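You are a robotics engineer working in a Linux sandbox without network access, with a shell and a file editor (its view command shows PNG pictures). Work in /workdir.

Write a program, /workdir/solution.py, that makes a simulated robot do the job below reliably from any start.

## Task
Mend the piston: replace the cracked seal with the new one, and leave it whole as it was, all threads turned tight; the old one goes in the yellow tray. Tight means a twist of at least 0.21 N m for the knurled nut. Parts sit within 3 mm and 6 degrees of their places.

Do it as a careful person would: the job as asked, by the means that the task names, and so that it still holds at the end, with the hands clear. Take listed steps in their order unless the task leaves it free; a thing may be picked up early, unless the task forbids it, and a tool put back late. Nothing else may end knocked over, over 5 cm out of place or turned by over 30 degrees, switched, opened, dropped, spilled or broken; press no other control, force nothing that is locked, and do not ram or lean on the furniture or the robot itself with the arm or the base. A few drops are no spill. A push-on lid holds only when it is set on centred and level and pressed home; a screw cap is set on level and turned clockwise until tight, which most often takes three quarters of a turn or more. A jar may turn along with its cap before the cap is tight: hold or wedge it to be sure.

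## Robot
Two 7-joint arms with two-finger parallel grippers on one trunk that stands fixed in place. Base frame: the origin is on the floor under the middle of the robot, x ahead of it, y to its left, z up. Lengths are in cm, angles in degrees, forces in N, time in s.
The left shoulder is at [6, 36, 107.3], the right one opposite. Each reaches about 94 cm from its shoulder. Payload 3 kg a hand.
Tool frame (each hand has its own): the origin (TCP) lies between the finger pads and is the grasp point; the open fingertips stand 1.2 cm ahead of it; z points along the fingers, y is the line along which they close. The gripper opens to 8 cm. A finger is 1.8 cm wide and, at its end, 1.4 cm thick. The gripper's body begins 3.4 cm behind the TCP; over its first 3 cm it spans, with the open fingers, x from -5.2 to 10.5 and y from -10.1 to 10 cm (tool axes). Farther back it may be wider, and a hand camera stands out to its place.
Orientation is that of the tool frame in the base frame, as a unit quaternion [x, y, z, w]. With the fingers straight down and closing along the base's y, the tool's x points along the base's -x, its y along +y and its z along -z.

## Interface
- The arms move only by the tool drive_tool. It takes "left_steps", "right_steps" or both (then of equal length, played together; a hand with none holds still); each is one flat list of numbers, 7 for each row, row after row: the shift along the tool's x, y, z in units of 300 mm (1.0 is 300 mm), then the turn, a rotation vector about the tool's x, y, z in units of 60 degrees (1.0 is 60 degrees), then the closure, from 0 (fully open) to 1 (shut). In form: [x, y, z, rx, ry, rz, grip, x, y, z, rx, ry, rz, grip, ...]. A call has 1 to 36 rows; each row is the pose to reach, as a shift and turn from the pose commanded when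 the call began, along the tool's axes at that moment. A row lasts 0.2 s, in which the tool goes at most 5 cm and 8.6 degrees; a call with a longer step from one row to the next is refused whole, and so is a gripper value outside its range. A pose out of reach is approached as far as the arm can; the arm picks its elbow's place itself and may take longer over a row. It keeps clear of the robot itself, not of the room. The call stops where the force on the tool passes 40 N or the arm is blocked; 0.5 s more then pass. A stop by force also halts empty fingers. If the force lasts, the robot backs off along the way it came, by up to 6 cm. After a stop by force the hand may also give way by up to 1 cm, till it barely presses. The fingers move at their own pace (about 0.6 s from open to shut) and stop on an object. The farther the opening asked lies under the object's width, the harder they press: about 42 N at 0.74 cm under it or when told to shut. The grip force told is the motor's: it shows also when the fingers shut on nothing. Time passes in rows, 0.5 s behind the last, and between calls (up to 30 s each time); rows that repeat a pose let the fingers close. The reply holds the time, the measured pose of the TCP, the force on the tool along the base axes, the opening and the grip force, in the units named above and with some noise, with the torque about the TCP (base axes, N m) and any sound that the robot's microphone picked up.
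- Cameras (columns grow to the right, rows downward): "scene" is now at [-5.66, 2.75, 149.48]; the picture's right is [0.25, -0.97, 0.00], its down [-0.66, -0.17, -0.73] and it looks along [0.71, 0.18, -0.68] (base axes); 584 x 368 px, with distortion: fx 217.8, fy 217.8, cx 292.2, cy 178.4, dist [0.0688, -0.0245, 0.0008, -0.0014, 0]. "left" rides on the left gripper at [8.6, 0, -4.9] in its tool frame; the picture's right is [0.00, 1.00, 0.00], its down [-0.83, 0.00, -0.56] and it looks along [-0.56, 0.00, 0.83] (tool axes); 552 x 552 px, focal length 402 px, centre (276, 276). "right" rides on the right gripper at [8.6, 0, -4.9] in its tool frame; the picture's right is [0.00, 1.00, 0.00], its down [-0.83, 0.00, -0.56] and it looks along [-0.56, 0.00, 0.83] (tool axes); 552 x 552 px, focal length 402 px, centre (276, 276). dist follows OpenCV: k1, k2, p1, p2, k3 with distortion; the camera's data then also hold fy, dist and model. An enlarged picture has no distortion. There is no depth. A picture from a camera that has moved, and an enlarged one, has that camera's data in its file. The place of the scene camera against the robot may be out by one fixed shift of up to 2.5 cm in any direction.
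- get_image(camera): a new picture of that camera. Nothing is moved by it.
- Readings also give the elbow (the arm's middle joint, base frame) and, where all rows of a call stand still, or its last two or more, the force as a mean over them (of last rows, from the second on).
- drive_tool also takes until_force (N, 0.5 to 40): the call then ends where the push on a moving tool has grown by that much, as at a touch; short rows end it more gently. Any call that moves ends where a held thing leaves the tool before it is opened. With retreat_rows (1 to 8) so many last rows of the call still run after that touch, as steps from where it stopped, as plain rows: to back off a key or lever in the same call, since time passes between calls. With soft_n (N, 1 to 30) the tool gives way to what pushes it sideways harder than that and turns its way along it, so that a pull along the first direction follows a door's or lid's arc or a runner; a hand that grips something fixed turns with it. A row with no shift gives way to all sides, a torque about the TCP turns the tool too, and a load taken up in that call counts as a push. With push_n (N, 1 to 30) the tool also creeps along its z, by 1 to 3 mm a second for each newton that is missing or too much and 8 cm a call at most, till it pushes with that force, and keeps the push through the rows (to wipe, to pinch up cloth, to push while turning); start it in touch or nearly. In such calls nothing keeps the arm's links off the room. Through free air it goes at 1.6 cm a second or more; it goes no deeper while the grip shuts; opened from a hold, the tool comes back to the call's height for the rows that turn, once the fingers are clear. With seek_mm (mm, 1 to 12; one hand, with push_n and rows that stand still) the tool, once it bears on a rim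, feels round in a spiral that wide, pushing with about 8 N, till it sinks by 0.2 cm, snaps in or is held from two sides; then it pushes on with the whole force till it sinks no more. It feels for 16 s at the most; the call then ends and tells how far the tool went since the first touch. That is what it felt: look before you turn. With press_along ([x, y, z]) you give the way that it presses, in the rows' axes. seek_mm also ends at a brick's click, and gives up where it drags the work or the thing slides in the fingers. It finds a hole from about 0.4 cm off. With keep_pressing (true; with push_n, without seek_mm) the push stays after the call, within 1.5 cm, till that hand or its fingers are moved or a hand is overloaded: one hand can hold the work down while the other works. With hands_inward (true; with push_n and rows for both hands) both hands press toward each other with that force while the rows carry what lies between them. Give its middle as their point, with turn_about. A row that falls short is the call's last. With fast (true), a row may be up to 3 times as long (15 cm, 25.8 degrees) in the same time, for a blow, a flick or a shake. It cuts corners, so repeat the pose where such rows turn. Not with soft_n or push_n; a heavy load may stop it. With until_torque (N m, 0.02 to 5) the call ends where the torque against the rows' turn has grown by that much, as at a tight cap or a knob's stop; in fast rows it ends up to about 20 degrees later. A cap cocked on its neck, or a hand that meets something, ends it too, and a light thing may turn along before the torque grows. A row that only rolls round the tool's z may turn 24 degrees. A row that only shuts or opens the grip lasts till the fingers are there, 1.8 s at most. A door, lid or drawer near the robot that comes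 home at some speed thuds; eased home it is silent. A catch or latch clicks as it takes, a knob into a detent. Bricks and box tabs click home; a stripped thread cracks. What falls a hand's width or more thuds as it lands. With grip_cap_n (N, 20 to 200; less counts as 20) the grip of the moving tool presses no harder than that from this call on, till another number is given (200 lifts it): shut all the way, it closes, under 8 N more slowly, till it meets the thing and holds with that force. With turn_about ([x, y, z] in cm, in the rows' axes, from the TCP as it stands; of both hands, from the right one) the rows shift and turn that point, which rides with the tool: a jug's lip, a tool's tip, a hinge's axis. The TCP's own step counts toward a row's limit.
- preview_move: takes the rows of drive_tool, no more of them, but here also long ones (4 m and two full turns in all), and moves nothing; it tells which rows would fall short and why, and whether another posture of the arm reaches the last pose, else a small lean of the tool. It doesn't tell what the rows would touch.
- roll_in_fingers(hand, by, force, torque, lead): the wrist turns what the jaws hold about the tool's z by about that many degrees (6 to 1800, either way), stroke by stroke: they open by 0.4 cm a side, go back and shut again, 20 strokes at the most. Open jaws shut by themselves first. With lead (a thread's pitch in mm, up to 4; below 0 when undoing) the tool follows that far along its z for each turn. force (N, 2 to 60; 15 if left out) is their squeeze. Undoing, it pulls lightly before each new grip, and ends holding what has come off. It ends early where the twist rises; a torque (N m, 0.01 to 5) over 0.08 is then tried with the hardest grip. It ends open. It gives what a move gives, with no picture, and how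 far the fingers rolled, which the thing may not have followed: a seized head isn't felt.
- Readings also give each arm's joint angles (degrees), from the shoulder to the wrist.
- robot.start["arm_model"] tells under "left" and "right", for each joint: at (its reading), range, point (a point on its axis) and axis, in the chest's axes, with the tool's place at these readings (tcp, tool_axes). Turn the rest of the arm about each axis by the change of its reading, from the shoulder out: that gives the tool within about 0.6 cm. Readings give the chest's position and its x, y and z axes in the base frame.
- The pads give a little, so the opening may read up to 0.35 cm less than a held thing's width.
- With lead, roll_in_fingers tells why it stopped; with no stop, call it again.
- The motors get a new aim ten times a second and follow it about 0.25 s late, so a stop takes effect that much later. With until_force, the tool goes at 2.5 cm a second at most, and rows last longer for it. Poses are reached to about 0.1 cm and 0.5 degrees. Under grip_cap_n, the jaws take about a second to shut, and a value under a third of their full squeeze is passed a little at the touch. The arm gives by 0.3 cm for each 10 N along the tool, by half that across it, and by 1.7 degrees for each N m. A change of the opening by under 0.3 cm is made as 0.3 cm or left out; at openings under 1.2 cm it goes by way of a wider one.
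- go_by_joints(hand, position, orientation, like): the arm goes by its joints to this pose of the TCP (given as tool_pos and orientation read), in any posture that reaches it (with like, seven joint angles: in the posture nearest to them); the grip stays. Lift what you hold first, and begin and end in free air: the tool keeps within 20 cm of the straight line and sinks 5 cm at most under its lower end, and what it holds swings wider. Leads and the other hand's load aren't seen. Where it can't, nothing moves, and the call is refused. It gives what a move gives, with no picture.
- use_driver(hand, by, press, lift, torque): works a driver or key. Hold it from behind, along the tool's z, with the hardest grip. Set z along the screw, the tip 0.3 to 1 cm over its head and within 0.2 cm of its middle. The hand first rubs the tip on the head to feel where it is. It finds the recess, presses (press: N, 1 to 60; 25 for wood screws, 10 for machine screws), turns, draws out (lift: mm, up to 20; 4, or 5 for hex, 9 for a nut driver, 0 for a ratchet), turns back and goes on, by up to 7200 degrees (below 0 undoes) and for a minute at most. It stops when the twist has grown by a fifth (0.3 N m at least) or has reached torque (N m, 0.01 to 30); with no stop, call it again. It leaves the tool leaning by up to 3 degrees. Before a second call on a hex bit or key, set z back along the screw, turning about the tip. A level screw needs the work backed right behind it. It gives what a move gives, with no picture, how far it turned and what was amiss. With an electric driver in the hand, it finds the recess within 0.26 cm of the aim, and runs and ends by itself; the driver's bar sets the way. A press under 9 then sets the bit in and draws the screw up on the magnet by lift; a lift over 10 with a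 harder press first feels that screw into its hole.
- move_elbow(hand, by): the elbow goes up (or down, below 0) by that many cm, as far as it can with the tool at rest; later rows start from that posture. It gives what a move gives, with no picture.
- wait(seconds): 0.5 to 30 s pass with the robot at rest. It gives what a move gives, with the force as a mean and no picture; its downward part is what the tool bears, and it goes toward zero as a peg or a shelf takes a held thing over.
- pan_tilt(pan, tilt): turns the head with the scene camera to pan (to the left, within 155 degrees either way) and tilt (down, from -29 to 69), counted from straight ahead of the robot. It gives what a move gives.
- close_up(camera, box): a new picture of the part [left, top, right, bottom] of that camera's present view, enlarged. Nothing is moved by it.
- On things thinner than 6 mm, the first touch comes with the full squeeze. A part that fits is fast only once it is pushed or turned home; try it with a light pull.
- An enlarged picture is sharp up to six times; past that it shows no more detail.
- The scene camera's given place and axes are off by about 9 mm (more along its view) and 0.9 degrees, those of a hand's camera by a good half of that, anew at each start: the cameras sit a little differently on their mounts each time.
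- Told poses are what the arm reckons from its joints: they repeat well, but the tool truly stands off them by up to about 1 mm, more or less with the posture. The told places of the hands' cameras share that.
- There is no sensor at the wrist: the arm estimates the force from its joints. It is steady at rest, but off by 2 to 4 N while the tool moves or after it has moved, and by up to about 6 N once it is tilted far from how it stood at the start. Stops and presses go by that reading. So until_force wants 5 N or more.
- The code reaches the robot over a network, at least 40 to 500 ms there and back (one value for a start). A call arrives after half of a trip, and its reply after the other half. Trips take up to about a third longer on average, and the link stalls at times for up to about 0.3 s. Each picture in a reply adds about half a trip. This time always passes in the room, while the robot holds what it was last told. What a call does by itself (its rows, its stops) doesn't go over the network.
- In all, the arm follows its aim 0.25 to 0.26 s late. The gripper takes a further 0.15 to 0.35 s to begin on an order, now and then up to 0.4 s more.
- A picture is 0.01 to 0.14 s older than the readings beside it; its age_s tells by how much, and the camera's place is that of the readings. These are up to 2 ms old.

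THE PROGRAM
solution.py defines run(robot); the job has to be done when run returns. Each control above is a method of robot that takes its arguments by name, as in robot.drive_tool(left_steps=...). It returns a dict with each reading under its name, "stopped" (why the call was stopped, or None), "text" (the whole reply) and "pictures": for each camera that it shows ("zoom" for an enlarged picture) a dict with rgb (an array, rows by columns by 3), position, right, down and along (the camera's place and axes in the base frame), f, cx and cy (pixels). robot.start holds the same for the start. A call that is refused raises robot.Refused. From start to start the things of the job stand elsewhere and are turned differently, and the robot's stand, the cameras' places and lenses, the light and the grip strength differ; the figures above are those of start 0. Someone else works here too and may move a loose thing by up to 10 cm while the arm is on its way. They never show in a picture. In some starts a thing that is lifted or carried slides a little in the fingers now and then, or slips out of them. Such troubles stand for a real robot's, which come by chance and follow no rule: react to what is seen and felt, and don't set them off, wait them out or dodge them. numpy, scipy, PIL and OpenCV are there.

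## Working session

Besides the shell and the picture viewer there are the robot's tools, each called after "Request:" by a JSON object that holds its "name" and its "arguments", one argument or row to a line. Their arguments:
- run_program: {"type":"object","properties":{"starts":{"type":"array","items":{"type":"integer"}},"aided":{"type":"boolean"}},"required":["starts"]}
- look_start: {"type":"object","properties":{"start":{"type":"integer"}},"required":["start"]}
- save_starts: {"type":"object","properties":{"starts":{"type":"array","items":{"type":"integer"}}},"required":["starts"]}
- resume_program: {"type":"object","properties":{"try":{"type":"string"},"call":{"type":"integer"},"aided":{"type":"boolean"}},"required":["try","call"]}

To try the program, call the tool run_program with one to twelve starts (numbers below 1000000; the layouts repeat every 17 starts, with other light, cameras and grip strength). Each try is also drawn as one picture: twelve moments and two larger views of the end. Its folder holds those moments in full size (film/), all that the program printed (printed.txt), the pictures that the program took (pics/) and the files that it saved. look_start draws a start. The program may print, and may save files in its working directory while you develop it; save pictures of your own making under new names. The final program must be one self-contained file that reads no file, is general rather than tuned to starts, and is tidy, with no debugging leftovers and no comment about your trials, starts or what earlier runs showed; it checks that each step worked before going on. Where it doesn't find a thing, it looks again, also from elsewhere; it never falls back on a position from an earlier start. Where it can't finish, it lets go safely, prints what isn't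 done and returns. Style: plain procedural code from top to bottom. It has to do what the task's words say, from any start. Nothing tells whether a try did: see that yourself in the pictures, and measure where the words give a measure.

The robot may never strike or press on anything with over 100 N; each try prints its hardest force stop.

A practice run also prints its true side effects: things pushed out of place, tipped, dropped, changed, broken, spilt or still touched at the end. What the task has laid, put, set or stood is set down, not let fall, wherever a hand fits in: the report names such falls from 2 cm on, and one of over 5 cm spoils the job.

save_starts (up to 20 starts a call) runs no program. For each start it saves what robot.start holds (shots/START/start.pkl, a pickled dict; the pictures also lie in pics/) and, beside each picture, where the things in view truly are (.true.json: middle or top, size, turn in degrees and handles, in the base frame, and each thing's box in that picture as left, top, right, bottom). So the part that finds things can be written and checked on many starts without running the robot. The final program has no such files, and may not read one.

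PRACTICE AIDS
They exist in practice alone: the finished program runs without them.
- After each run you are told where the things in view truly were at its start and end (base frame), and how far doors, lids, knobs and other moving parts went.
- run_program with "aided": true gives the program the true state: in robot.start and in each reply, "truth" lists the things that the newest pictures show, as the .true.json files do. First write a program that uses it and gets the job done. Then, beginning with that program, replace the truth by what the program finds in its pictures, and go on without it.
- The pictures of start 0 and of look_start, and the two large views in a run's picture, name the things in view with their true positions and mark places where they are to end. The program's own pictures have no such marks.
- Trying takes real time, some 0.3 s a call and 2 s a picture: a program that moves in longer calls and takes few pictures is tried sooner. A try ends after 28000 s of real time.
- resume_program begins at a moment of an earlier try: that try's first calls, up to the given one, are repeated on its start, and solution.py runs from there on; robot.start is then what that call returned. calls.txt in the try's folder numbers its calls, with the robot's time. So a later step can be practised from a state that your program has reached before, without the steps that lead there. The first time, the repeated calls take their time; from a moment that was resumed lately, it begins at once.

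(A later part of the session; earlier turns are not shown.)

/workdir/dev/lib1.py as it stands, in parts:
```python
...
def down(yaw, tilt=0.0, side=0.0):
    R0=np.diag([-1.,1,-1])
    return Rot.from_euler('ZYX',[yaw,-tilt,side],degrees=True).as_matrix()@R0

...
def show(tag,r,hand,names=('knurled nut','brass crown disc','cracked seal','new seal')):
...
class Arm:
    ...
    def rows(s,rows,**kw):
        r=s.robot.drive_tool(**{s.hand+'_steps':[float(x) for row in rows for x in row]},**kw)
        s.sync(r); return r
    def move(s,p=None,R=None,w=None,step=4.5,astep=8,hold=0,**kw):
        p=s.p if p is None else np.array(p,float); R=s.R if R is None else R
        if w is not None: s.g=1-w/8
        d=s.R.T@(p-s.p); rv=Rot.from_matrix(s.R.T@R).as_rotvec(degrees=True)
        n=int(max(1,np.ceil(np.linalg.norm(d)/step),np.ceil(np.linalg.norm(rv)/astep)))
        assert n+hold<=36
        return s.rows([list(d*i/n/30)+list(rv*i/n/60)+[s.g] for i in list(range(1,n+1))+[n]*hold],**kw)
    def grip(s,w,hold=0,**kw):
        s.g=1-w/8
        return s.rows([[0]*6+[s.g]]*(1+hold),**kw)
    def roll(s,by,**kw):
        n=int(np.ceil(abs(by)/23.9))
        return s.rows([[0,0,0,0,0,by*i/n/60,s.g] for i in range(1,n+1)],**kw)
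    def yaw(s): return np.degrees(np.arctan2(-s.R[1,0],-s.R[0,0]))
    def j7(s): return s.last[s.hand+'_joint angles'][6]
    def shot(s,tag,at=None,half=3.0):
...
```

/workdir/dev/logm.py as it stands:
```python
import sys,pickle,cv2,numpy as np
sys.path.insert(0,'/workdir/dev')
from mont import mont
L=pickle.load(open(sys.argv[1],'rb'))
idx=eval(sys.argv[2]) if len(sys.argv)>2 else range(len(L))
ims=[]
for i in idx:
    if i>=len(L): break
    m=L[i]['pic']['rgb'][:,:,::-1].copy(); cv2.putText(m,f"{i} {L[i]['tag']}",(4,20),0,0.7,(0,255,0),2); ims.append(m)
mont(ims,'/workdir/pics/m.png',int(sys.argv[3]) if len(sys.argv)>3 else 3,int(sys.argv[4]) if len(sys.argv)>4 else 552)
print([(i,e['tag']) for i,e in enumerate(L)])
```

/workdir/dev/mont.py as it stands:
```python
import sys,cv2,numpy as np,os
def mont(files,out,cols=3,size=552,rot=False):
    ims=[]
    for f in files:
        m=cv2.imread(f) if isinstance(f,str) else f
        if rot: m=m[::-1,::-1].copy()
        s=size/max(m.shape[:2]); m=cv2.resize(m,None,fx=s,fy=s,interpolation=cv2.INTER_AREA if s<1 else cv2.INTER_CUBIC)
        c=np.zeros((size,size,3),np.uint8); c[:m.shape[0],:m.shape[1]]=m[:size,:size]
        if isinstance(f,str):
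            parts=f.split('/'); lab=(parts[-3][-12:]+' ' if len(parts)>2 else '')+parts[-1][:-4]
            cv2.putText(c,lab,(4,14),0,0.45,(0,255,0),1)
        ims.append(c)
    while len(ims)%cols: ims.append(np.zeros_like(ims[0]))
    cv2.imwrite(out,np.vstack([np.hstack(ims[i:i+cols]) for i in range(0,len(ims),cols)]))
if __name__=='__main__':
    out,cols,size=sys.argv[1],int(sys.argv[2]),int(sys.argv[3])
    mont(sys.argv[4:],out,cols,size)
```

```bash
cd /workdir; d=$(ls -d runs/* | tail -1); head -20 $d/printed.txt
```

```text
grip 174.7 [58.99, 38.46, 75.31] y-15 l0.3 F [1.2, 0.6, 1.2] Tz -0.09 w 4.06 36.5 ['stops so far: 1, the hardest at 40 N'] {'new': ([68.2, 30.8, 82.1], -92.0, 0), 'bra': ([59.1, 38.4, 74.5], -105.0, 0), 'knu': ([56.2, 30.0, 74.8], 50.0, 0), 'cra': ([76.7, 15.6, 74.9], -70.0, 0)}
over 179.6 [68.31, 30.78, 86.58] y46 l0.1 F [1.1, 1.1, 0.0] Tz 0.0 w 4.06 36.4 ['stops so far: 1, the hardest at 40 N'] {'bra': ([68.4, 30.9, 85.7], -44.0, 0)}
down 181.4 [68.27, 30.67, 86.11] y46 l0.2 F [0.8, 1.3, 0.3] Tz 0.05 w 4.06 36.0 ['stops so far: 1, the hardest at 40 N', 'stopped in row 6 (left..: the force on the tool changed '] {'bra': ([68.3, 30.8, 85.3], -44.0, 1)}
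  disc on {'bra': ([68.3, 30.8, 83.1], -44.0, 0)}
grip 190.1 [56.25, 30.04, 75.38] y15 l0.0 F [1.1, 0.6, 2.3] Tz 0.0 w 2.82 33.4 ['stops so far: 1, the hardest at 40 N'] 
over 194.6 [68.22, 30.8, 86.78] y65 l0.2 F [1.6, 0.9, 2.3] Tz 0.02 w 2.23 0.1 ['stops so far: 1, the hardest at 40 N'] {'knu': ([59.5, 30.3, 74.8], 65.0, 0)}
down 197.3 [68.29, 30.74, 85.01] y65 l0.2 F [1.8, 1.3, 2.2] Tz 0.06 w 2.23 0.1 ['stops so far: 1, the hardest at 40 N'] 
turn 201.6 [68.16, 30.76, 84.92] y140 l0.1 F [1.3, 1.4, 2.5] Tz 0.07 w 2.23 0.1 ['stops so far: 1, the hardest at 40 N'] {'new': ([68.2, 30.8, 82.1], -95.0, 0), 'bra': ([68.3, 30.8, 83.1], -51.0, 0)}
turn 213.5 [68.3, 30.69, 84.79] y139 l0.4 F [4.7, 1.8, 1.5] Tz -0.15 w 3.85 42.1 ['stops so far: 1, the hardest at 40 N'] {'new': ([68.2, 30.8, 82.1], -97.0, 0), 'bra': ([68.2, 30.8, 83.2], 32.0, 0)}
turn 225.1 [68.24, 30.78, 84.68] y140 l0.3 F [0.6, 1.4, 0.8] Tz -0.05 w 3.94 41.7 ['stops so far: 1, the hardest at 40 N'] {'new': ([68.2, 30.8, 82.1], -98.0, 0), 'bra': ([68.2, 30.8, 83.1], 110.0, 0)}
turn 235.0 [68.27, 30.71, 84.54] y140 l0.3 F [1.6, 0.8, 1.8] Tz -0.1 w 4.0 42.1 ['stops so far: 1, the hardest at 40 N'] {'new': ([68.2, 30.7, 82.1], -100.0, 0), 'bra': ([68.2, 30.7, 83.1], -169.0, 0)}
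turn 244.9 [68.29, 30.76, 84.42] y139 l0.1 F [-0.4, 1.5, 0.5] Tz -0.09 w 4.0 42.5 ['stops so far: 1, the hardest at 40 N'] {'new': ([68.2, 30.7, 82.1], -104.0, 0), 'bra': ([68.3, 30.7, 83.1], -93.0, 0)}
turn 256.5 [68.29, 30.69, 84.36] y139 l0.6 F [5.0, 2.6, 1.8] Tz -0.03 w 4.0 41.6 ['stops so far: 1, the hardest at 40 N'] {'new': ([68.2, 30.7, 82.1], -105.0, 0), 'bra': ([68.2, 30.8, 83.1], -18.0, 0)}
turn 266.2 [68.2, 30.76, 84.32] y-29 l0.4 F [2.4, 1.1, 1.1] Tz -0.02 w 3.94 42.0 ['stops so far: 1, the hardest at 40 N', 'stopped in row 6 (left..: the torque grew by the amount '] {'new': ([68.3, 30.7, 82.1], -104.0, 0), 'bra': ([68.2, 30.7, 83.1], -95.0, 1)}
  tight {'bra': ([68.2, 30.7, 83.1], -95.0, 0)}
open 269.5 [68.21, 30.73, 84.32] y-29 l0.5 F [1.6, 0.0, 1.3] Tz 0.03 w 4.24 0.0 ['stops so far: 1, the hardest at 40 N'] 
rest 273.8 [68.25, 30.7, 84.35] y10 l0.3 F [0.3, 0.2, 1.1] Tz -0.07 w 4.24 0.0 ['stops so far: 1, the hardest at 40 N'] 
step 276.8 [68.23, 30.67, 84.36] y9 l0.3 F [0.7, -0.3, 1.4] Tz -0.14 w 3.85 42.0 ['stops so far: 1, the hardest at 40 N'] {'bra': ([68.2, 30.7, 83.1], -100.0, 0)}
step 278.1 [68.21, 30.78, 84.34] y7 l0.3 F [1.7, 0.1, 1.5] Tz -0.11 w 3.85 41.9 ['stops so far: 1, the hardest at 40 N'] {'bra': ([68.2, 30.8, 83.1], -102.0, 0)}
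step 279.4 [68.22, 30.79, 84.34] y4 l0.3 F [1.9, 0.3, 2.0] Tz -0.04 w 3.85 42.4 ['stops so far: 1, the hardest at 40 N'] {'bra': ([68.2, 30.8, 83.1], -104.0, 0)}
```

```bash
cd /workdir; sed -n 108,135p runs/009_start0/calls.txt; ls runs/009_start0/film;  python3 dev/logm.py runs/009_start0/log.pkl "range(12)" 4 400; python3 -c "
import cv2,numpy as np
a=cv2.imread('pics/m.png'); b=cv2.imread('runs/009_start0/film.png')[:600]
b=cv2.resize(b,(1600,750)); cv2.imwrite('pics/m.png',np.vstack([a,b]))"
```

```text
108 162.6 s close_up
109 164.1 s drive_tool
110 164.3 s close_up
111 166.8 s drive_tool
112 167.0 s close_up
113 167.9 s drive_tool
114 168.8 s drive_tool
115 171.0 s drive_tool
116 172.3 s drive_tool
117 173.4 s drive_tool
118 174.7 s drive_tool
119 176.2 s drive_tool
120 178.5 s drive_tool
121 179.6 s drive_tool
122 181.4 s drive_tool
123 182.7 s drive_tool
124 183.5 s drive_tool
125 183.7 s close_up
126 186.1 s drive_tool
127 187.5 s drive_tool
128 188.6 s drive_tool
129 190.1 s drive_tool
130 191.3 s drive_tool
131 192.8 s drive_tool
132 194.6 s drive_tool
133 194.8 s close_up
134 197.3 s drive_tool
135 197.5 s close_up
00_124s.png
01_131s.png
02_146s.png
03_155s.png
04_173s.png
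05_183s.png
06_206s.png
07_218s.png
08_245s.png
09_259s.png
10_288s.png
11_294s.png
[(0, 'disc on'), (1, 'nut over'), (2, 'nut on'), (3, 'tight')]
```

View /workdir/pics/m.png

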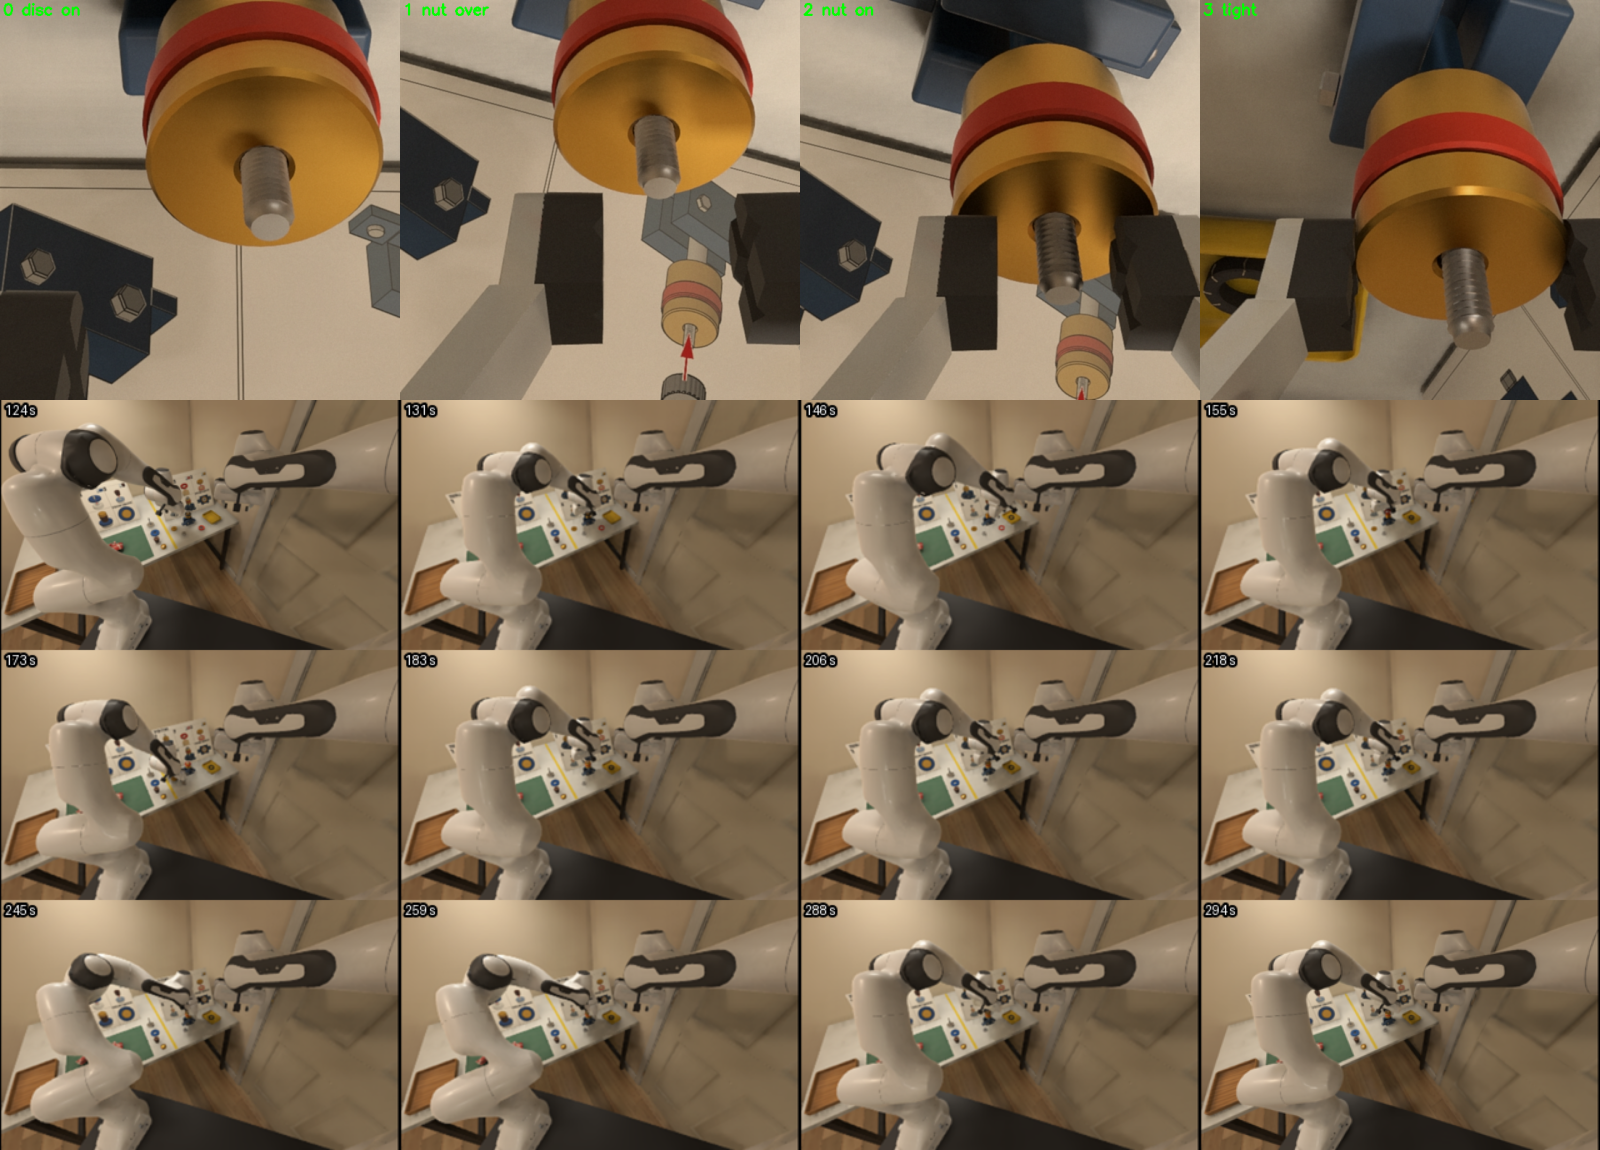

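```bash
cd /workdir; python3 - <<'EOF'
s=open('dev/lib1.py').read()
s=s.replace("SEEN={}","SEEN={}\nimport builtins\ndef print(*a): builtins.print(*a,file=open('out.txt','a'))")
open('dev/lib1.py','w').write(s)
EOF
cat dev/lib1.py > solution.py; cat >> solution.py <<'EOF'

def run(robot):
    T={t['name']:t for t in robot.start['truth']}
    c=np.array(T['knurled nut']['centre']); Z=np.array([0,0,1.])
    hand,other,sg=('left','right',1) if c[1]>0 else ('right','left',-1)
    a=Arm(robot,hand); b=Arm(robot,other)
    S=lambda tag,r: show(tag,r,hand,('knurled nut',))
    a.log.append(dict(tag='start',pic=robot.start['pictures']['scene'],truth=robot.start['truth']))
    r=robot.close_up(camera='scene',box=[146,92,438,276]); a.log.append(dict(tag='scene2',pic=r['pictures']['zoom'],truth=r['truth']))
    b.move([36,-30*sg,116],down(10*sg)); show('idle',b.last,other,())
    hd=np.degrees(np.arctan2(c[1]-36*sg*0.3,c[0]-6))
    def P(z,df=0,dl=0,h=hd):
        f=np.array([np.cos(np.radians(h)),np.sin(np.radians(h)),0]); l=np.cross(Z,f)
        return np.array([c[0],c[1],z])+df*f+dl*l
    for z,df,dl in [(106,-17,7),(106,-17,-7),(104,-9,0)]:
        a.move(P(z,df,dl),down(hd),hold=1); a.shot('survey')
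    for z,df,dy,t,sd in [(94,-2,0,0,0),(89,-5,0,20,0),(88,0,55,0,0),(88,0,0,0,0),(88,0,-60,0,0),(89,-3,-60,15,0),(88,0,-130,0,0)]:
        y=hd+sg*dy
        a.move(P(z,df,0,y),down(y,t,sd),hold=1); S('view',a.last); print('   j',a.last[hand+'_joint angles']); a.shot('cal',P(84),4.0)
    if round(T['new seal']['yaw']) not in (26,161,-179,67,-4): return
    a.move(P(85.15),down(a.yaw()),w=4.2,step=2)
    room=lambda d: ((a.j7()+195) if d*sg>0 else (105-a.j7()))/0.92
    S('roll',a.roll(room(1))); z=85.15
    for k in range(12):
        a.move(P(z),down(a.yaw()))
        a.grip(2.2); S('turn',a.roll(-300)); z+=0.125*300/360
        if k>=7:
            r=a.move(a.p+0.5*Z,step=0.25,until_force=7); S('pull',r)
            if not r['stopped']: break
        a.grip(4.2); a.roll(300)
    S('lift',a.move(a.p+2*Z,step=1)); a.shot('nut held',a.p+a.R@[0,0,0.3],3.5)
    S('down',a.move(a.p-3.5*Z,step=0.2,until_force=6)); a.shot('nut on',P(85.5),3.5)
    z=a.p[2]-0.1
    for k in range(10):
        if k: a.move(P(z),down(a.yaw())); a.grip(2.6)
        r=a.roll(300,until_torque=0.25); S('turn',r); z-=0.104
        if r['stopped']: break
        a.grip(4.2); a.roll(-300)
    S('held',robot.wait(seconds=1))
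    a.grip(4.2); S('open',robot.wait(seconds=1)); a.shot('tight',P(85),3.5)
    a.roll(-room(-1)+30); a.move(P(85.15),down(a.yaw())); S('rest',robot.wait(seconds=1)); a.grip(0)
    for k in range(20):
        a.rows([[0,0,0,0,0,(1.5 if k<12 else 5)/60,1.0]]*3); S('step',a.last)
    a.grip(5); S('open',a.last); a.move(P(90))
EOF
```

```text
(no output)
```

Request:
{"name": "run_program", "arguments": {
  "starts": [1,2,3,4,5,6,7,8,11,13,14,15],
  "aided": true
}}

```text
start 1: the program ran to its end; ended at 151 s after 98 calls; force stops 0; side effects: none; picture: runs/010_start1/film.png
truly, at the start (base frame, cm): new seal middle [69.1, -13.8, 74.5], turned 26.0 degrees; brass crown disc middle [70.0, -26.5, 83.1], turned -90.0 degrees; knurled nut middle [70.0, -26.5, 84.4], turned -90.0 degrees; cracked seal middle [70.0, -26.5, 82.1], turned -90.0 degrees; tray top [76.0, -36.9, 74.4], turned -77.0 degrees; walnut tamper grip middle [64.0, -1.0, 75.8], turned -90.0 degrees; brass pommel middle [57.8, -3.0, 74.9], turned -90.0 degrees; blue levelling collar middle [71.8, -2.0, 74.5], turned -90.0 degrees
truly, at the end (base frame, cm): new seal middle [69.1, -13.8, 74.5], turned 26.0 degrees; brass crown disc middle [70.0, -26.5, 83.1], turned -90.0 degrees; knurled nut middle [70.0, -26.5, 85.1], turned -40.0 degrees; cracked seal middle [70.0, -26.5, 82.1], turned -90.0 degrees; tray top [76.0, -36.9, 74.4], turned -77.0 degrees; yellow tray middle [76.0, -36.9, 75.1], turned -77.0 degrees; leaflet middle [96.1, -32.2, 87.3], turned -86.0 degrees; blue levelling collar middle [71.8, -2.0, 74.5], turned -90.0 degrees; walnut tamper grip middle [64.0, -1.0, 75.8], turned -90.0 degrees; brass pommel middle [57.8, -3.0, 74.9], turned -90.0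 degrees; tamping disc middle [80.5, -1.7, 77.7], turned -90.0 degrees

start 2: the program ran to its end; ended at 29 s after 22 calls; force stops 0; side effects: none; picture: runs/010_start2/film.png
truly, at the start (base frame, cm): new seal middle [66.5, 16.2, 74.5], turned -137.0 degrees; brass crown disc middle [75.3, 23.7, 83.1], turned -45.0 degrees; knurled nut middle [75.3, 23.7, 84.4], turned -45.0 degrees; cracked seal middle [75.3, 23.7, 82.1], turned -45.0 degrees; tray top [67.4, 35.0, 74.4], turned 124.0 degrees; walnut tamper grip middle [53.0, 37.5, 75.8], turned -45.0 degrees; brass pommel middle [50.1, 31.7, 74.9], turned -45.0 degrees; blue levelling collar middle [59.3, 42.3, 74.5], turned -45.0 degrees; red towel middle [37.5, 63.4, 76.2], its own corners [[34.0, 59.0, 74.3], [45.9, 56.8, 75.3], [45.7, 62.0, 74.3], [27.9, 70.1, 74.3]], 22% lying open; tamping disc middle [65.2, 48.6, 77.7], turned -45.0 degrees; yellow tray middle [67.4, 35.0, 75.1], turned 124.0 degrees
truly, at the end (base frame, cm): new seal middle [66.5, 16.2, 74.5], turned -137.0 degrees; brass crown disc middle [75.3, 23.7, 83.1], turned -45.0 degrees; knurled nut middle [75.3, 23.7, 84.4], turned -45.0 degrees; cracked seal middle [75.3, 23.7, 82.1], turned -45.0 degrees; tray top [67.4, 35.0, 74.4], turned 124.0 degrees; yellow tray middle [67.4, 35.0, 75.1], turned 124.0 degrees; leaflet middle [96.1, 40.2, 87.3], turned -39.0 degrees; blue levelling collar middle [59.3, 42.3, 74.5], turned -45.0 degrees; walnut tamper grip middle [53.0, 37.5, 75.8], turned -45.0 degrees; brass pommel middle [50.1, 31.7, 74.9], turned -45.0 degrees; tamping disc middle [65.2, 48.6, 77.7], turned -45.0 degrees; door middle [47.5, -54.6, 99.9], turned to 0.0 degrees (shut 0.0,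 open 100.0)
truly, parts that move: door turns from 0 (shut) to 100 (open) degrees: 0 at the start, 0 to 0 on the way, 0 at the end

start 3: the program ran to its end; ended at 231 s after 133 calls; force stops 0; side effects: pressed on panel door with the arm or base; picture: runs/010_start3/film.png
truly, at the start (base frame, cm): new seal middle [63.5, -15.9, 74.5], turned 161.0 degrees; brass crown disc middle [70.0, -21.5, 83.1], turned -90.0 degrees; knurled nut middle [70.0, -21.5, 84.4], turned -90.0 degrees; cracked seal middle [70.0, -21.5, 82.1], turned -90.0 degrees; tray top [61.7, -30.4, 74.4], turned -118.0 degrees; walnut tamper grip middle [64.0, 4.0, 75.8], turned -90.0 degrees; brass pommel middle [57.8, 2.0, 74.9], turned -90.0 degrees; blue levelling collar middle [71.8, 3.0, 74.5], turned -90.0 degrees; tamping disc middle [80.5, 3.3, 77.7], turned -90.0 degrees; red towel middle [71.3, 33.3, 76.2], its own corners [[65.7, 32.7, 74.3], [72.6, 22.7, 75.3], [76.1, 26.5, 74.3], [69.2, 44.8, 74.3]], 22% lying open; yellow tray middle [61.7, -30.4, 75.1], turned -118.0 degrees
truly, at the end (base frame, cm): new seal middle [63.5, -15.9, 74.5], turned 161.0 degrees; brass crown disc middle [70.0, -21.5, 83.1], turned -90.0 degrees; knurled nut middle [70.0, -21.5, 84.4], turned 95.0 degrees; cracked seal middle [70.0, -21.5, 82.1], turned -90.0 degrees; tray top [61.7, -30.4, 74.4], turned -118.0 degrees; yellow tray middle [61.7, -30.4, 75.1], turned -118.0 degrees; leaflet middle [95.9, -24.7, 87.3], turned -110.0 degrees; blue levelling collar middle [71.8, 3.0, 74.5], turned -90.0 degrees; walnut tamper grip middle [64.0, 4.0, 75.8], turned -90.0 degrees; brass pommel middle [57.8, 2.0, 74.9], turned -90.0 degrees; tamping disc middle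 [80.5, 3.3, 77.7], turned -90.0 degrees

start 4: the program ran to its end; ended at 22 s after 22 calls; force stops 0; side effects: none; picture: runs/010_start4/film.png
truly, at the start (base frame, cm): new seal middle [81.5, 16.9, 74.5], turned -119.0 degrees; brass crown disc middle [71.8, 27.2, 83.1], turned -45.0 degrees; knurled nut middle [71.8, 27.2, 84.4], turned -45.0 degrees; cracked seal middle [71.8, 27.2, 82.1], turned -45.0 degrees; tray top [66.3, 36.9, 74.4], turned 101.0 degrees; walnut tamper grip middle [49.5, 41.0, 75.8], turned -45.0 degrees; brass pommel middle [46.5, 35.2, 74.9], turned -45.0 degrees; blue levelling collar middle [55.7, 45.8, 74.5], turned -45.0 degrees; red towel middle [34.0, 66.9, 76.2], its own corners [[30.5, 62.5, 74.3], [42.3, 60.3, 75.3], [42.1, 65.5, 74.3], [24.3, 73.6, 74.3]], 22% lying open; tamping disc middle [61.7, 52.2, 77.7], turned -45.0 degrees; yellow tray middle [66.3, 36.9, 75.1], turned 101.0 degrees
truly, at the end (base frame, cm): new seal middle [81.5, 16.9, 74.5], turned -119.0 degrees; brass crown disc middle [71.8, 27.2, 83.1], turned -45.0 degrees; knurled nut middle [71.8, 27.2, 84.4], turned -45.0 degrees; cracked seal middle [71.8, 27.2, 82.1], turned -45.0 degrees; tray top [66.3, 36.9, 74.4], turned 101.0 degrees; yellow tray middle [66.3, 36.9, 75.1], turned 101.0 degrees; leaflet middle [90.8, 45.4, 87.3], turned -45.0 degrees; door middle [44.0, -51.1, 99.9], turned to 0.0 degrees (shut 0.0, open 100.0); blue levelling collar middle [55.7, 45.8, 74.5], turned -45.0 degrees; walnut tamper grip middle [49.5, 41.0, 75.8], turned -45.0 degrees; brass pommel middle [46.5, 35.2, 74.9], turned -45.0 degrees; tamping disc middle [61.7, 52.2, 77.7], turned -45.0 degrees
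truly, parts that move: door turns from 0 (shut) to 100 (open) degrees: 0 at the start, 0 to 0 on the way, 0 at the end

start 5: the program ran to its end; ended at 251 s after 133 calls; force stops 0; side effects: none; picture: runs/010_start5/film.png
truly, at the start (base frame, cm): new seal middle [62.7, -14.7, 74.5], turned 67.0 degrees; brass crown disc middle [70.0, -21.5, 83.1], turned -90.0 degrees; knurled nut middle [70.0, -21.5, 84.4], turned -90.0 degrees; cracked seal middle [70.0, -21.5, 82.1], turned -90.0 degrees; tray top [70.8, -32.2, 74.4], turned -87.0 degrees; brass pommel middle [57.8, 2.0, 74.9], turned -90.0 degrees; walnut tamper grip middle [64.0, 4.0, 75.8], turned -90.0 degrees; yellow tray middle [70.8, -32.2, 75.1], turned -87.0 degrees; blue levelling collar middle [71.8, 3.0, 74.5], turned -90.0 degrees
truly, at the end (base frame, cm): new seal middle [62.7, -14.7, 74.5], turned 67.0 degrees; brass crown disc middle [70.0, -21.5, 83.1], turned -90.0 degrees; knurled nut middle [70.0, -21.5, 84.4], turned 100.0 degrees; cracked seal middle [70.0, -21.5, 82.1], turned -90.0 degrees; tray top [70.8, -32.2, 74.4], turned -87.0 degrees; yellow tray middle [70.8, -32.2, 75.1], turned -87.0 degrees; leaflet middle [90.8, -22.6, 87.3], turned -86.0 degrees; blue levelling collar middle [71.8, 3.0, 74.5], turned -90.0 degrees; walnut tamper grip middle [64.0, 4.0, 75.8], turned -90.0 degrees; brass pommel middle [57.8, 2.0, 74.9], turned -90.0 degrees; tamping disc middle [80.5, 3.3, 77.7], turned -90.0 degrees

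start 6: the program ran to its end; ended at 216 s after 133 calls; force stops 0; side effects: none; picture: runs/010_start6/film.png
truly, at the start (base frame, cm): new seal middle [67.4, 13.9, 74.5], turned -179.0 degrees; brass crown disc middle [75.3, 23.7, 83.1], turned -45.0 degrees; knurled nut middle [75.3, 23.7, 84.4], turned -45.0 degrees; cracked seal middle [75.3, 23.7, 82.1], turned -45.0 degrees; tray top [83.2, 8.7, 74.4], turned -42.0 degrees; walnut tamper grip middle [53.0, 37.5, 75.8], turned -45.0 degrees; blue levelling collar middle [59.3, 42.3, 74.5], turned -45.0 degrees; brass pommel middle [50.1, 31.7, 74.9], turned -45.0 degrees; tamping disc middle [65.2, 48.6, 77.7], turned -45.0 degrees; red towel middle [37.5, 63.4, 76.2], its own corners [[34.0, 59.0, 74.3], [45.9, 56.8, 75.3], [45.7, 61.9, 74.3], [27.9, 70.1, 74.3]], 22% lying open; door middle [47.5, -54.6, 99.9], turned to 0.0 degrees (shut 0.0, open 100.0)
truly, at the end (base frame, cm): new seal middle [67.4, 13.9, 74.5], turned -179.0 degrees; brass crown disc middle [75.3, 23.7, 83.1], turned -45.0 degrees; knurled nut middle [75.3, 23.7, 84.4], turned 161.0 degrees; cracked seal middle [75.3, 23.7, 82.1], turned -45.0 degrees; tray top [83.2, 8.7, 74.4], turned -42.0 degrees; leaflet middle [92.4, 33.4, 87.3], turned -31.0 degrees; yellow tray middle [83.2, 8.7, 75.1], turned -42.0 degrees; blue levelling collar middle [59.3, 42.3, 74.5], turned -45.0 degrees; walnut tamper grip middle [53.0, 37.5, 75.8], turned -45.0 degrees; brass pommel middle [50.1, 31.7, 74.9], turned -45.0 degrees; tamping disc middle [65.2, 48.6, 77.7], turned -45.0 degrees; door middle [47.5, -54.6, 99.9], turned to 0.0 degrees (shut 0.0, open 100.0)
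truly, parts that move: door turns from 0 (shut) to 100 (open) degrees: 0 at the start, 0 to 0 on the way, 0 at the end

start 7: the program ran to its end; ended at 186 s after 108 calls; force stops 0; side effects: none; picture: runs/010_start7/film.png
truly, at the start (base frame, cm): new seal middle [61.4, 27.1, 74.5], turned -4.0 degrees; brass crown disc middle [71.8, 27.2, 83.1], turned -45.0 degrees; knurled nut middle [71.8, 27.2, 84.4], turned -45.0 degrees; cracked seal middle [71.8, 27.2, 82.1], turned -45.0 degrees; tray top [81.5, 20.4, 74.4], turned -54.0 degrees; walnut tamper grip middle [49.5, 41.0, 75.8], turned -45.0 degrees; brass pommel middle [46.5, 35.2, 74.9], turned -45.0 degrees; blue levelling collar middle [55.7, 45.8, 74.5], turned -45.0 degrees; tamping disc middle [61.7, 52.2, 77.7], turned -45.0 degrees
truly, at the end (base frame, cm): new seal middle [61.4, 27.1, 74.5], turned -4.0 degrees; brass crown disc middle [71.8, 27.2, 83.1], turned -45.0 degrees; knurled nut middle [71.8, 27.2, 84.9], turned 149.0 degrees; cracked seal middle [71.8, 27.2, 82.1], turned -45.0 degrees; tray top [81.5, 20.4, 74.4], turned -54.0 degrees; yellow tray middle [81.5, 20.4, 75.1], turned -54.0 degrees; door middle [44.0, -51.1, 99.9], turned to 0.0 degrees (shut 0.0, open 100.0); leaflet middle [91.5, 47.0, 87.3], turned -36.0 degrees; blue levelling collar middle [55.7, 45.8, 74.5], turned -45.0 degrees; walnut tamper grip middle [49.5, 41.0, 75.8], turned -45.0 degrees; brass pommel middle [46.5, 35.2, 74.9], turned -45.0 degrees; tamping disc middle [61.7, 52.2, 77.7], turned -45.0 degrees
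truly, parts that move: door turns from 0 (shut) to 100 (open) degrees: 0 at the start, 0 to 0 on the way, 0 at the end

start 8: the program ran to its end; ended at 27 s after 22 calls; force stops 0; side effects: none; picture: runs/010_start8/film.png
truly, at the start (base frame, cm): new seal middle [69.2, -11.6, 74.5], turned 179.0 degrees; brass crown disc middle [70.0, -21.5, 83.1], turned -90.0 degrees; knurled nut middle [70.0, -21.5, 84.4], turned -90.0 degrees; cracked seal middle [70.0, -21.5, 82.1], turned -90.0 degrees; tray top [76.7, -36.9, 74.4], turned -113.0 degrees; brass pommel middle [57.8, 2.0, 74.9], turned -90.0 degrees; walnut tamper grip middle [64.0, 4.0, 75.8], turned -90.0 degrees; blue levelling collar middle [71.8, 3.0, 74.5], turned -90.0 degrees; yellow tray middle [76.7, -36.9, 75.1], turned -113.0 degrees; tamping disc middle [80.5, 3.3, 77.7], turned -90.0 degrees
truly, at the end (base frame, cm): new seal middle [69.2, -11.6, 74.5], turned 179.0 degrees; brass crown disc middle [70.0, -21.5, 83.1], turned -90.0 degrees; knurled nut middle [70.0, -21.5, 84.4], turned -90.0 degrees; cracked seal middle [70.0, -21.5, 82.1], turned -90.0 degrees; tray top [76.7, -36.9, 74.4], turned -113.0 degrees; yellow tray middle [76.7, -36.9, 75.1], turned -113.0 degrees; blue levelling collar middle [71.8, 3.0, 74.5], turned -90.0 degrees; walnut tamper grip middle [64.0, 4.0, 75.8], turned -90.0 degrees; brass pommel middle [57.8, 2.0, 74.9], turned -90.0 degrees; leaflet middle [99.5, -27.4, 87.3], turned -91.0 degrees; tamping disc middle [80.5, 3.3, 77.7], turned -90.0 degrees

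start 11: the program ran to its end; ended at 28 s after 22 calls; force stops 0; side effects: none; picture: runs/010_start11/film.png
truly, at the start (base frame, cm): new seal middle [68.7, -5.0, 74.5], turned -156.0 degrees; brass crown disc middle [70.0, -21.5, 83.1], turned -90.0 degrees; knurled nut middle [70.0, -21.5, 84.4], turned -90.0 degrees; cracked seal middle [70.0, -21.5, 82.1], turned -90.0 degrees; tray top [60.7, -33.4, 74.4], turned -84.0 degrees; brass pommel middle [57.8, 2.0, 74.9], turned -90.0 degrees; walnut tamper grip middle [64.0, 4.0, 75.8], turned -90.0 degrees; blue levelling collar middle [71.8, 3.0, 74.5], turned -90.0 degrees; tamping disc middle [80.5, 3.3, 77.7], turned -90.0 degrees; yellow tray middle [60.7, -33.4, 75.1], turned -84.0 degrees; red towel middle [71.3, 33.3, 76.2], its own corners [[65.7, 32.7, 74.3], [72.6, 22.7, 75.3], [76.1, 26.5, 74.3], [69.2, 44.8, 74.3]], 22% lying open
truly, at the end (base frame, cm): new seal middle [68.7, -5.0, 74.5], turned -156.0 degrees; brass crown disc middle [70.0, -21.5, 83.1], turned -90.0 degrees; knurled nut middle [70.0, -21.5, 84.4], turned -90.0 degrees; cracked seal middle [70.0, -21.5, 82.1], turned -90.0 degrees; tray top [60.7, -33.4, 74.4], turned -84.0 degrees; yellow tray middle [60.7, -33.4, 75.1], turned -84.0 degrees; leaflet middle [90.4, -25.9, 87.3], turned -108.0 degrees; blue levelling collar middle [71.8, 3.0, 74.5], turned -90.0 degrees; walnut tamper grip middle [64.0, 4.0, 75.8], turned -90.0 degrees; brass pommel middle [57.8, 2.0, 74.9], turned -90.0 degrees; tamping disc middle [80.5, 3.3, 77.7], turned -90.0 degrees

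start 13: the program ran to its end; ended at 25 s after 22 calls; force stops 0; side effects: none; picture: runs/010_start13/film.png
truly, at the start (base frame, cm): new seal middle [77.1, 33.1, 74.5], turned 149.0 degrees; brass crown disc middle [75.3, 23.7, 83.1], turned -45.0 degrees; knurled nut middle [75.3, 23.7, 84.4], turned -45.0 degrees; cracked seal middle [75.3, 23.7, 82.1], turned -45.0 degrees; tray top [78.1, 9.1, 74.4], turned -44.0 degrees; walnut tamper grip middle [53.0, 37.5, 75.8], turned -45.0 degrees; blue levelling collar middle [59.3, 42.3, 74.5], turned -45.0 degrees; brass pommel middle [50.1, 31.7, 74.9], turned -45.0 degrees; tamping disc middle [65.2, 48.6, 77.7], turned -45.0 degrees; red towel middle [37.5, 63.4, 76.2], its own corners [[34.0, 59.0, 74.3], [45.9, 56.8, 75.3], [45.7, 61.9, 74.3], [27.9, 70.1, 74.3]], 22% lying open; yellow tray middle [78.1, 9.1, 75.1], turned -44.0 degrees
truly, at the end (base frame, cm): new seal middle [77.1, 33.1, 74.5], turned 149.0 degrees; brass crown disc middle [75.3, 23.7, 83.1], turned -45.0 degrees; knurled nut middle [75.3, 23.7, 84.4], turned -45.0 degrees; cracked seal middle [75.3, 23.7, 82.1], turned -45.0 degrees; tray top [78.1, 9.1, 74.4], turned -44.0 degrees; yellow tray middle [78.1, 9.1, 75.1], turned -44.0 degrees; leaflet middle [93.7, 37.1, 87.3], turned -45.0 degrees; blue levelling collar middle [59.3, 42.3, 74.5], turned -45.0 degrees; walnut tamper grip middle [53.0, 37.5, 75.8], turned -45.0 degrees; brass pommel middle [50.1, 31.7, 74.9], turned -45.0 degrees; tamping disc middle [65.2, 48.6, 77.7], turned -45.0 degrees; door middle [47.5, -54.6, 99.9], turned to 0.0 degrees (shut 0.0, open 100.0)
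truly, parts that move: door turns from 0 (shut) to 100 (open) degrees: 0 at the start, 0 to 0 on the way, 0 at the end

start 14: the program ran to its end; ended at 150 s after 103 calls; force stops 0; side effects: none; picture: runs/010_start14/film.png
truly, at the start (base frame, cm): new seal middle [66.2, 22.6, 74.5], turned 161.0 degrees; brass crown disc middle [75.3, 23.7, 83.1], turned -45.0 degrees; knurled nut middle [75.3, 23.7, 84.4], turned -45.0 degrees; cracked seal middle [75.3, 23.7, 82.1], turned -45.0 degrees; tray top [84.1, 14.2, 74.4], turned 31.0 degrees; walnut tamper grip middle [53.0, 37.5, 75.8], turned -45.0 degrees; brass pommel middle [50.1, 31.7, 74.9], turned -45.0 degrees; blue levelling collar middle [59.3, 42.3, 74.5], turned -45.0 degrees; tamping disc middle [65.2, 48.6, 77.7], turned -45.0 degrees
truly, at the end (base frame, cm): new seal middle [66.2, 22.6, 74.5], turned 161.0 degrees; brass crown disc middle [75.3, 23.7, 83.1], turned -45.0 degrees; knurled nut middle [75.3, 23.7, 85.0], turned 151.0 degrees; cracked seal middle [75.3, 23.7, 82.1], turned -45.0 degrees; tray top [84.1, 14.2, 74.4], turned 31.0 degrees; yellow tray middle [84.1, 14.2, 75.1], turned 31.0 degrees; leaflet middle [96.7, 37.9, 87.3], turned -32.0 degrees; blue levelling collar middle [59.3, 42.3, 74.5], turned -45.0 degrees; walnut tamper grip middle [53.0, 37.5, 75.8], turned -45.0 degrees; brass pommel middle [50.1, 31.7, 74.9], turned -45.0 degrees; tamping disc middle [65.2, 48.6, 77.7], turned -45.0 degrees; door middle [47.5, -54.6, 99.9], turned to 0.0 degrees (shut 0.0, open 100.0)
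truly, parts that move: door turns from 0 (shut) to 100 (open) degrees: 0 at the start, 0 to 0 on the way, 0 at the end

start 15: the program ran to its end; ended at 33 s after 22 calls; force stops 0; side effects: none; picture: runs/010_start15/film.png
truly, at the start (base frame, cm): new seal middle [68.0, 20.1, 74.5], turned 132.0 degrees; brass crown disc middle [75.3, 23.7, 83.1], turned -45.0 degrees; knurled nut middle [75.3, 23.7, 84.4], turned -45.0 degrees; cracked seal middle [75.3, 23.7, 82.1], turned -45.0 degrees; tray top [84.0, 6.2, 74.4], turned -60.0 degrees; walnut tamper grip middle [53.0, 37.5, 75.8], turned -45.0 degrees; brass pommel middle [50.1, 31.7, 74.9], turned -45.0 degrees; blue levelling collar middle [59.3, 42.3, 74.5], turned -45.0 degrees; tamping disc middle [65.2, 48.6, 77.7], turned -45.0 degrees; door middle [47.5, -54.6, 99.9], turned to 0.0 degrees (shut 0.0, open 100.0); yellow tray middle [84.0, 6.2, 75.1], turned -60.0 degrees
truly, at the end (base frame, cm): new seal middle [68.0, 20.1, 74.5], turned 132.0 degrees; brass crown disc middle [75.3, 23.7, 83.1], turned -45.0 degrees; knurled nut middle [75.3, 23.7, 84.4], turned -45.0 degrees; cracked seal middle [75.3, 23.7, 82.1], turned -45.0 degrees; tray top [84.0, 6.2, 74.4], turned -60.0 degrees; yellow tray middle [84.0, 6.2, 75.1], turned -60.0 degrees; blue levelling collar middle [59.3, 42.3, 74.5], turned -45.0 degrees; walnut tamper grip middle [53.0, 37.5, 75.8], turned -45.0 degrees; leaflet middle [100.0, 39.2, 87.3], turned -34.0 degrees; brass pommel middle [50.1, 31.7, 74.9], turned -45.0 degrees; tamping disc middle [65.2, 48.6, 77.7], turned -45.0 degrees; door middle [47.5, -54.6, 99.9], turned to 0.0 degrees (shut 0.0, open 100.0)
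truly, parts that move: door turns from 0 (shut) to 100 (open) degrees: 0 at the start, 0 to 0 on the way, 0 at the end
```

```bash
cd /workdir; cat runs/010_start1/out.txt | grep -v '^  [sc]' | cut -c1-230
```

```text
idle 2.4 [36.0, 29.99, 115.95] y-10 l0.3 F [1.4, -2.0, 1.7] Tz -0.08 w 7.99 0.0  
view 9.6 [68.06, -26.13, 94.02] y-14 l0.3 F [-1.6, 1.7, 1.5] Tz 0.18 w 7.99 0.1  
   j [-1.5, 22.6, 11.4, 108.3, -5.7, 49.9, 26.6]
view 11.2 [65.18, -25.23, 88.99] y-14 l20.2 F [-0.9, 0.9, 1.9] Tz 0.2 w 7.99 0.1  
   j [9.6, 19.5, -0.6, 127.8, -29.2, 16.0, 49.8]
view 13.8 [69.98, -26.58, 88.0] y-69 l0.3 F [-1.5, 2.4, -0.9] Tz 0.24 w 7.99 0.0  
   j [7.6, 30.3, 0.8, 105.4, -0.2, 44.2, 77.4]
view 16.1 [70.01, -26.47, 88.05] y-14 l0.1 F [-0.3, 0.2, 1.9] Tz 0.25 w 7.99 0.0  
   j [-2.4, 31.1, 11.9, 104.9, -8.6, 44.9, 27.5]
view 18.7 [69.97, -26.52, 88.01] y46 l0.3 F [-0.8, 1.8, 2.7] Tz 0.18 w 7.99 0.1  
   j [-11.4, 32.6, 21.7, 104.7, -16.4, 45.9, -27.3]
view 20.1 [67.89, -28.66, 88.94] y46 l15.2 F [-2.3, 1.2, -0.7] Tz 0.26 w 7.99 0.0  
   j [-24.4, 26.6, 30.0, 120.0, -5.4, 25.7, -39.9]
view 22.9 [70.08, -26.53, 87.98] y116 l0.5 F [-1.5, 1.4, 2.2] Tz 0.13 w 7.99 0.1  
   j [-22.7, 36.4, 34.7, 103.5, -26.4, 48.9, -91.5]
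roll 27.0 [69.95, -26.45, 85.21] y-96 l0.5 F [-0.5, 2.1, 1.1] Tz 0.32 w 4.22 0.0  
turn 32.6 [70.01, -26.51, 85.2] y-155 l0.1 F [0.3, -0.5, 2.2] Tz -0.02 w 2.82 36.8  {'knu': ([70.0, -26.5, 84.5], -155.0, 0)}
turn 42.8 [69.94, -26.55, 85.34] y-155 l0.3 F [-2.3, 1.3, 4.1] Tz -0.02 w 2.92 37.7  {'knu': ([70.0, -26.5, 84.6], 145.0, 0)}
turn 53.1 [70.05, -26.48, 85.47] y-155 l0.4 F [-2.0, 0.8, 2.9] Tz 0.2 w 2.92 37.4  {'knu': ([70.0, -26.5, 84.7], 86.0, 0)}
turn 63.5 [70.01, -26.51, 85.56] y-155 l0.2 F [-1.4, -0.6, 3.4] Tz 0.05 w 2.82 37.5  {'knu': ([70.0, -26.5, 84.8], 26.0, 0)}
turn 73.1 [70.08, -26.47, 85.59] y-154 l0.4 F [1.7, 1.1, 2.5] Tz 0.13 w 2.92 37.8  {'knu': ([70.0, -26.5, 84.9], -34.0, 0)}
turn 83.0 [70.01, -26.51, 85.72] y-155 l0.4 F [4.1, -1.4, 0.2] Tz 0.15 w 2.92 37.0  {'knu': ([70.0, -26.5, 85.0], -94.0, 0)}
turn 92.6 [70.06, -26.48, 85.9] y-155 l0.1 F [0.1, 0.3, 2.4] Tz 0.36 w 2.82 37.8  {'knu': ([70.0, -26.5, 85.1], -154.0, 0)}
turn 102.9 [70.06, -26.48, 85.88] y-155 l0.4 F [1.6, -0.3, 1.5] Tz 0.29 w 2.92 36.9  {'knu': ([70.0, -26.5, 85.2], 146.0, 1)}
pull 104.1 [70.01, -26.45, 86.24] y-155 l0.3 F [0.8, -0.7, -3.4] Tz 0.16 w 2.92 37.8  {'knu': ([69.9, -26.5, 85.5], 146.0, 1)}
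lift 105.1 [69.98, -26.45, 88.36] y-155 l0.4 F [-1.6, 1.3, -0.3] Tz 0.08 w 2.92 37.1  {'knu': ([69.9, -26.5, 87.7], 145.0, 0)}
  nut held {'knu': ([69.9, -26.5, 87.6], 145.0, 0)}
down 108.7 [70.03, -26.48, 86.06] y-155 l0.4 F [-0.8, -0.1, 0.7] Tz 0.16 w 2.92 36.8 ['stopped in row 14 (rig..d): the force on the tool change'] {'knu': ([70.0, -26.5, 85.3], 143.0, 0)}
  nut on {'knu': ([70.0, -26.5, 85.4], 143.0, 0)}
turn 111.2 [69.99, -26.55, 85.92] y82 l0.4 F [-2.5, -3.8, 0.8] Tz 0.12 w 2.89 36.0 ['stopped in row 7 (righ..): the torque grew by the amount'] {'knu': ([70.0, -26.5, 85.1], 17.0, 0)}
held 112.8 [69.99, -26.55, 85.92] y82 l0.4 F [-1.5, -1.0, -1.2] Tz 0.18 w 2.89 35.3  
open 115.6 [69.98, -26.56, 86.01] y82 l0.4 F [-2.3, 0.0, 2.2] Tz -0.06 w 4.18 0.2  
rest 120.6 [69.99, -26.5, 85.15] y-161 l0.0 F [0.4, 0.6, 1.7] Tz 0.5 w 4.18 0.1  
step 125.0 [70.0, -26.52, 85.1] y-163 l0.0 F [-1.9, 1.6, -0.5] Tz 0.44 w 2.82 37.8  {'knu': ([70.0, -26.5, 85.1], 16.0, 0)}
step 126.2 [70.0, -26.52, 85.1] y-164 l0.1 F [-3.6, 3.4, -2.1] Tz 0.39 w 2.82 37.9  {'knu': ([70.0, -26.5, 85.1], 14.0, 0)}
step 127.5 [70.0, -26.52, 85.1] y-166 l0.1 F [-2.0, 1.1, -0.7] Tz 0.43 w 2.82 37.8  {'knu': ([70.0, -26.5, 85.1], 13.0, 0)}
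step 128.7 [70.0, -26.52, 85.1] y-167 l0.1 F [-2.9, 1.3, -1.5] Tz 0.43 w 2.82 37.9  {'knu': ([70.0, -26.5, 85.1], 12.0, 0)}
step 129.9 [70.0, -26.52, 85.1] y-169 l0.2 F [-2.7, 0.8, -1.1] Tz 0.41 w 2.82 37.6  {'knu': ([70.0, -26.5, 85.1], 10.0, 0)}
step 131.1 [70.0, -26.52, 85.1] y-170 l0.2 F [-4.2, 1.5, -1.4] Tz 0.27 w 2.82 38.2  {'knu': ([70.0, -26.5, 85.1], 9.0, 0)}
step 132.3 [70.0, -26.52, 85.1] y-172 l0.1 F [-2.4, 2.4, -2.4] Tz 0.32 w 2.82 37.6  {'knu': ([70.0, -26.5, 85.1], 8.0, 0)}
step 133.5 [70.0, -26.52, 85.1] y-173 l0.2 F [-1.7, 0.6, -0.5] Tz 0.31 w 2.82 37.9  {'knu': ([70.0, -26.5, 85.1], 6.0, 0)}
step 134.7 [70.0, -26.52, 85.1] y-175 l0.2 F [-2.0, 0.8, -1.4] Tz 0.28 w 2.82 37.4  {'knu': ([70.0, -26.5, 85.1], 4.0, 0)}
step 135.9 [70.0, -26.53, 85.1] y-176 l0.2 F [-2.1, 0.8, -0.7] Tz 0.44 w 2.82 37.9  {'knu': ([70.0, -26.5, 85.1], 3.0, 0)}
step 137.2 [70.0, -26.53, 85.1] y-178 l0.2 F [-2.2, 1.1, -0.7] Tz 0.35 w 2.82 38.4  {'knu': ([70.0, -26.5, 85.1], 1.0, 0)}
step 138.4 [70.0, -26.53, 85.1] y-179 l0.2 F [-3.0, 1.4, -0.4] Tz 0.3 w 2.82 38.3  {'knu': ([70.0, -26.5, 85.1], 0.0, 0)}
step 139.6 [70.0, -26.53, 85.1] y176 l0.1 F [-2.5, 1.8, -1.5] Tz 0.2 w 2.82 37.8  {'knu': ([70.0, -26.5, 85.1], -5.0, 0)}
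step 140.8 [70.0, -26.53, 85.1] y171 l0.1 F [-1.1, 0.6, -0.4] Tz 0.19 w 2.82 38.0  {'knu': ([70.0, -26.5, 85.1], -10.0, 0)}
step 142.0 [70.0, -26.53, 85.1] y166 l0.2 F [0.0, 2.1, -1.9] Tz 0.23 w 2.82 38.1  {'knu': ([70.0, -26.5, 85.1], -15.0, 0)}
step 143.2 [69.99, -26.53, 85.08] y161 l0.1 F [-3.1, 2.9, -0.1] Tz 0.39 w 2.82 38.6  {'knu': ([70.0, -26.5, 85.1], -20.0, 0)}
step 144.4 [69.99, -26.53, 85.08] y156 l0.2 F [-0.1, 1.6, -0.5] Tz 0.19 w 2.82 38.2  {'knu': ([70.0, -26.5, 85.1], -25.0, 0)}
step 145.7 [69.99, -26.54, 85.08] y151 l0.2 F [-0.2, 3.4, -2.4] Tz 0.39 w 2.82 38.6  {'knu': ([70.0, -26.5, 85.1], -30.0, 0)}
step 146.9 [69.99, -26.54, 85.08] y146 l0.1 F [-2.7, 2.1, -0.5] Tz 0.16 w 2.82 37.9  {'knu': ([70.0, -26.5, 85.1], -35.0, 0)}
step 148.1 [69.99, -26.54, 85.08] y141 l0.1 F [-0.6, 2.2, -0.2] Tz 0.03 w 2.82 38.0  {'knu': ([70.0, -26.5, 85.1], -40.0, 0)}
open 149.8 [69.99, -26.53, 85.19] y141 l0.1 F [-0.2, 0.9, 3.0] Tz 0.11 w 5.03 0.0  
```

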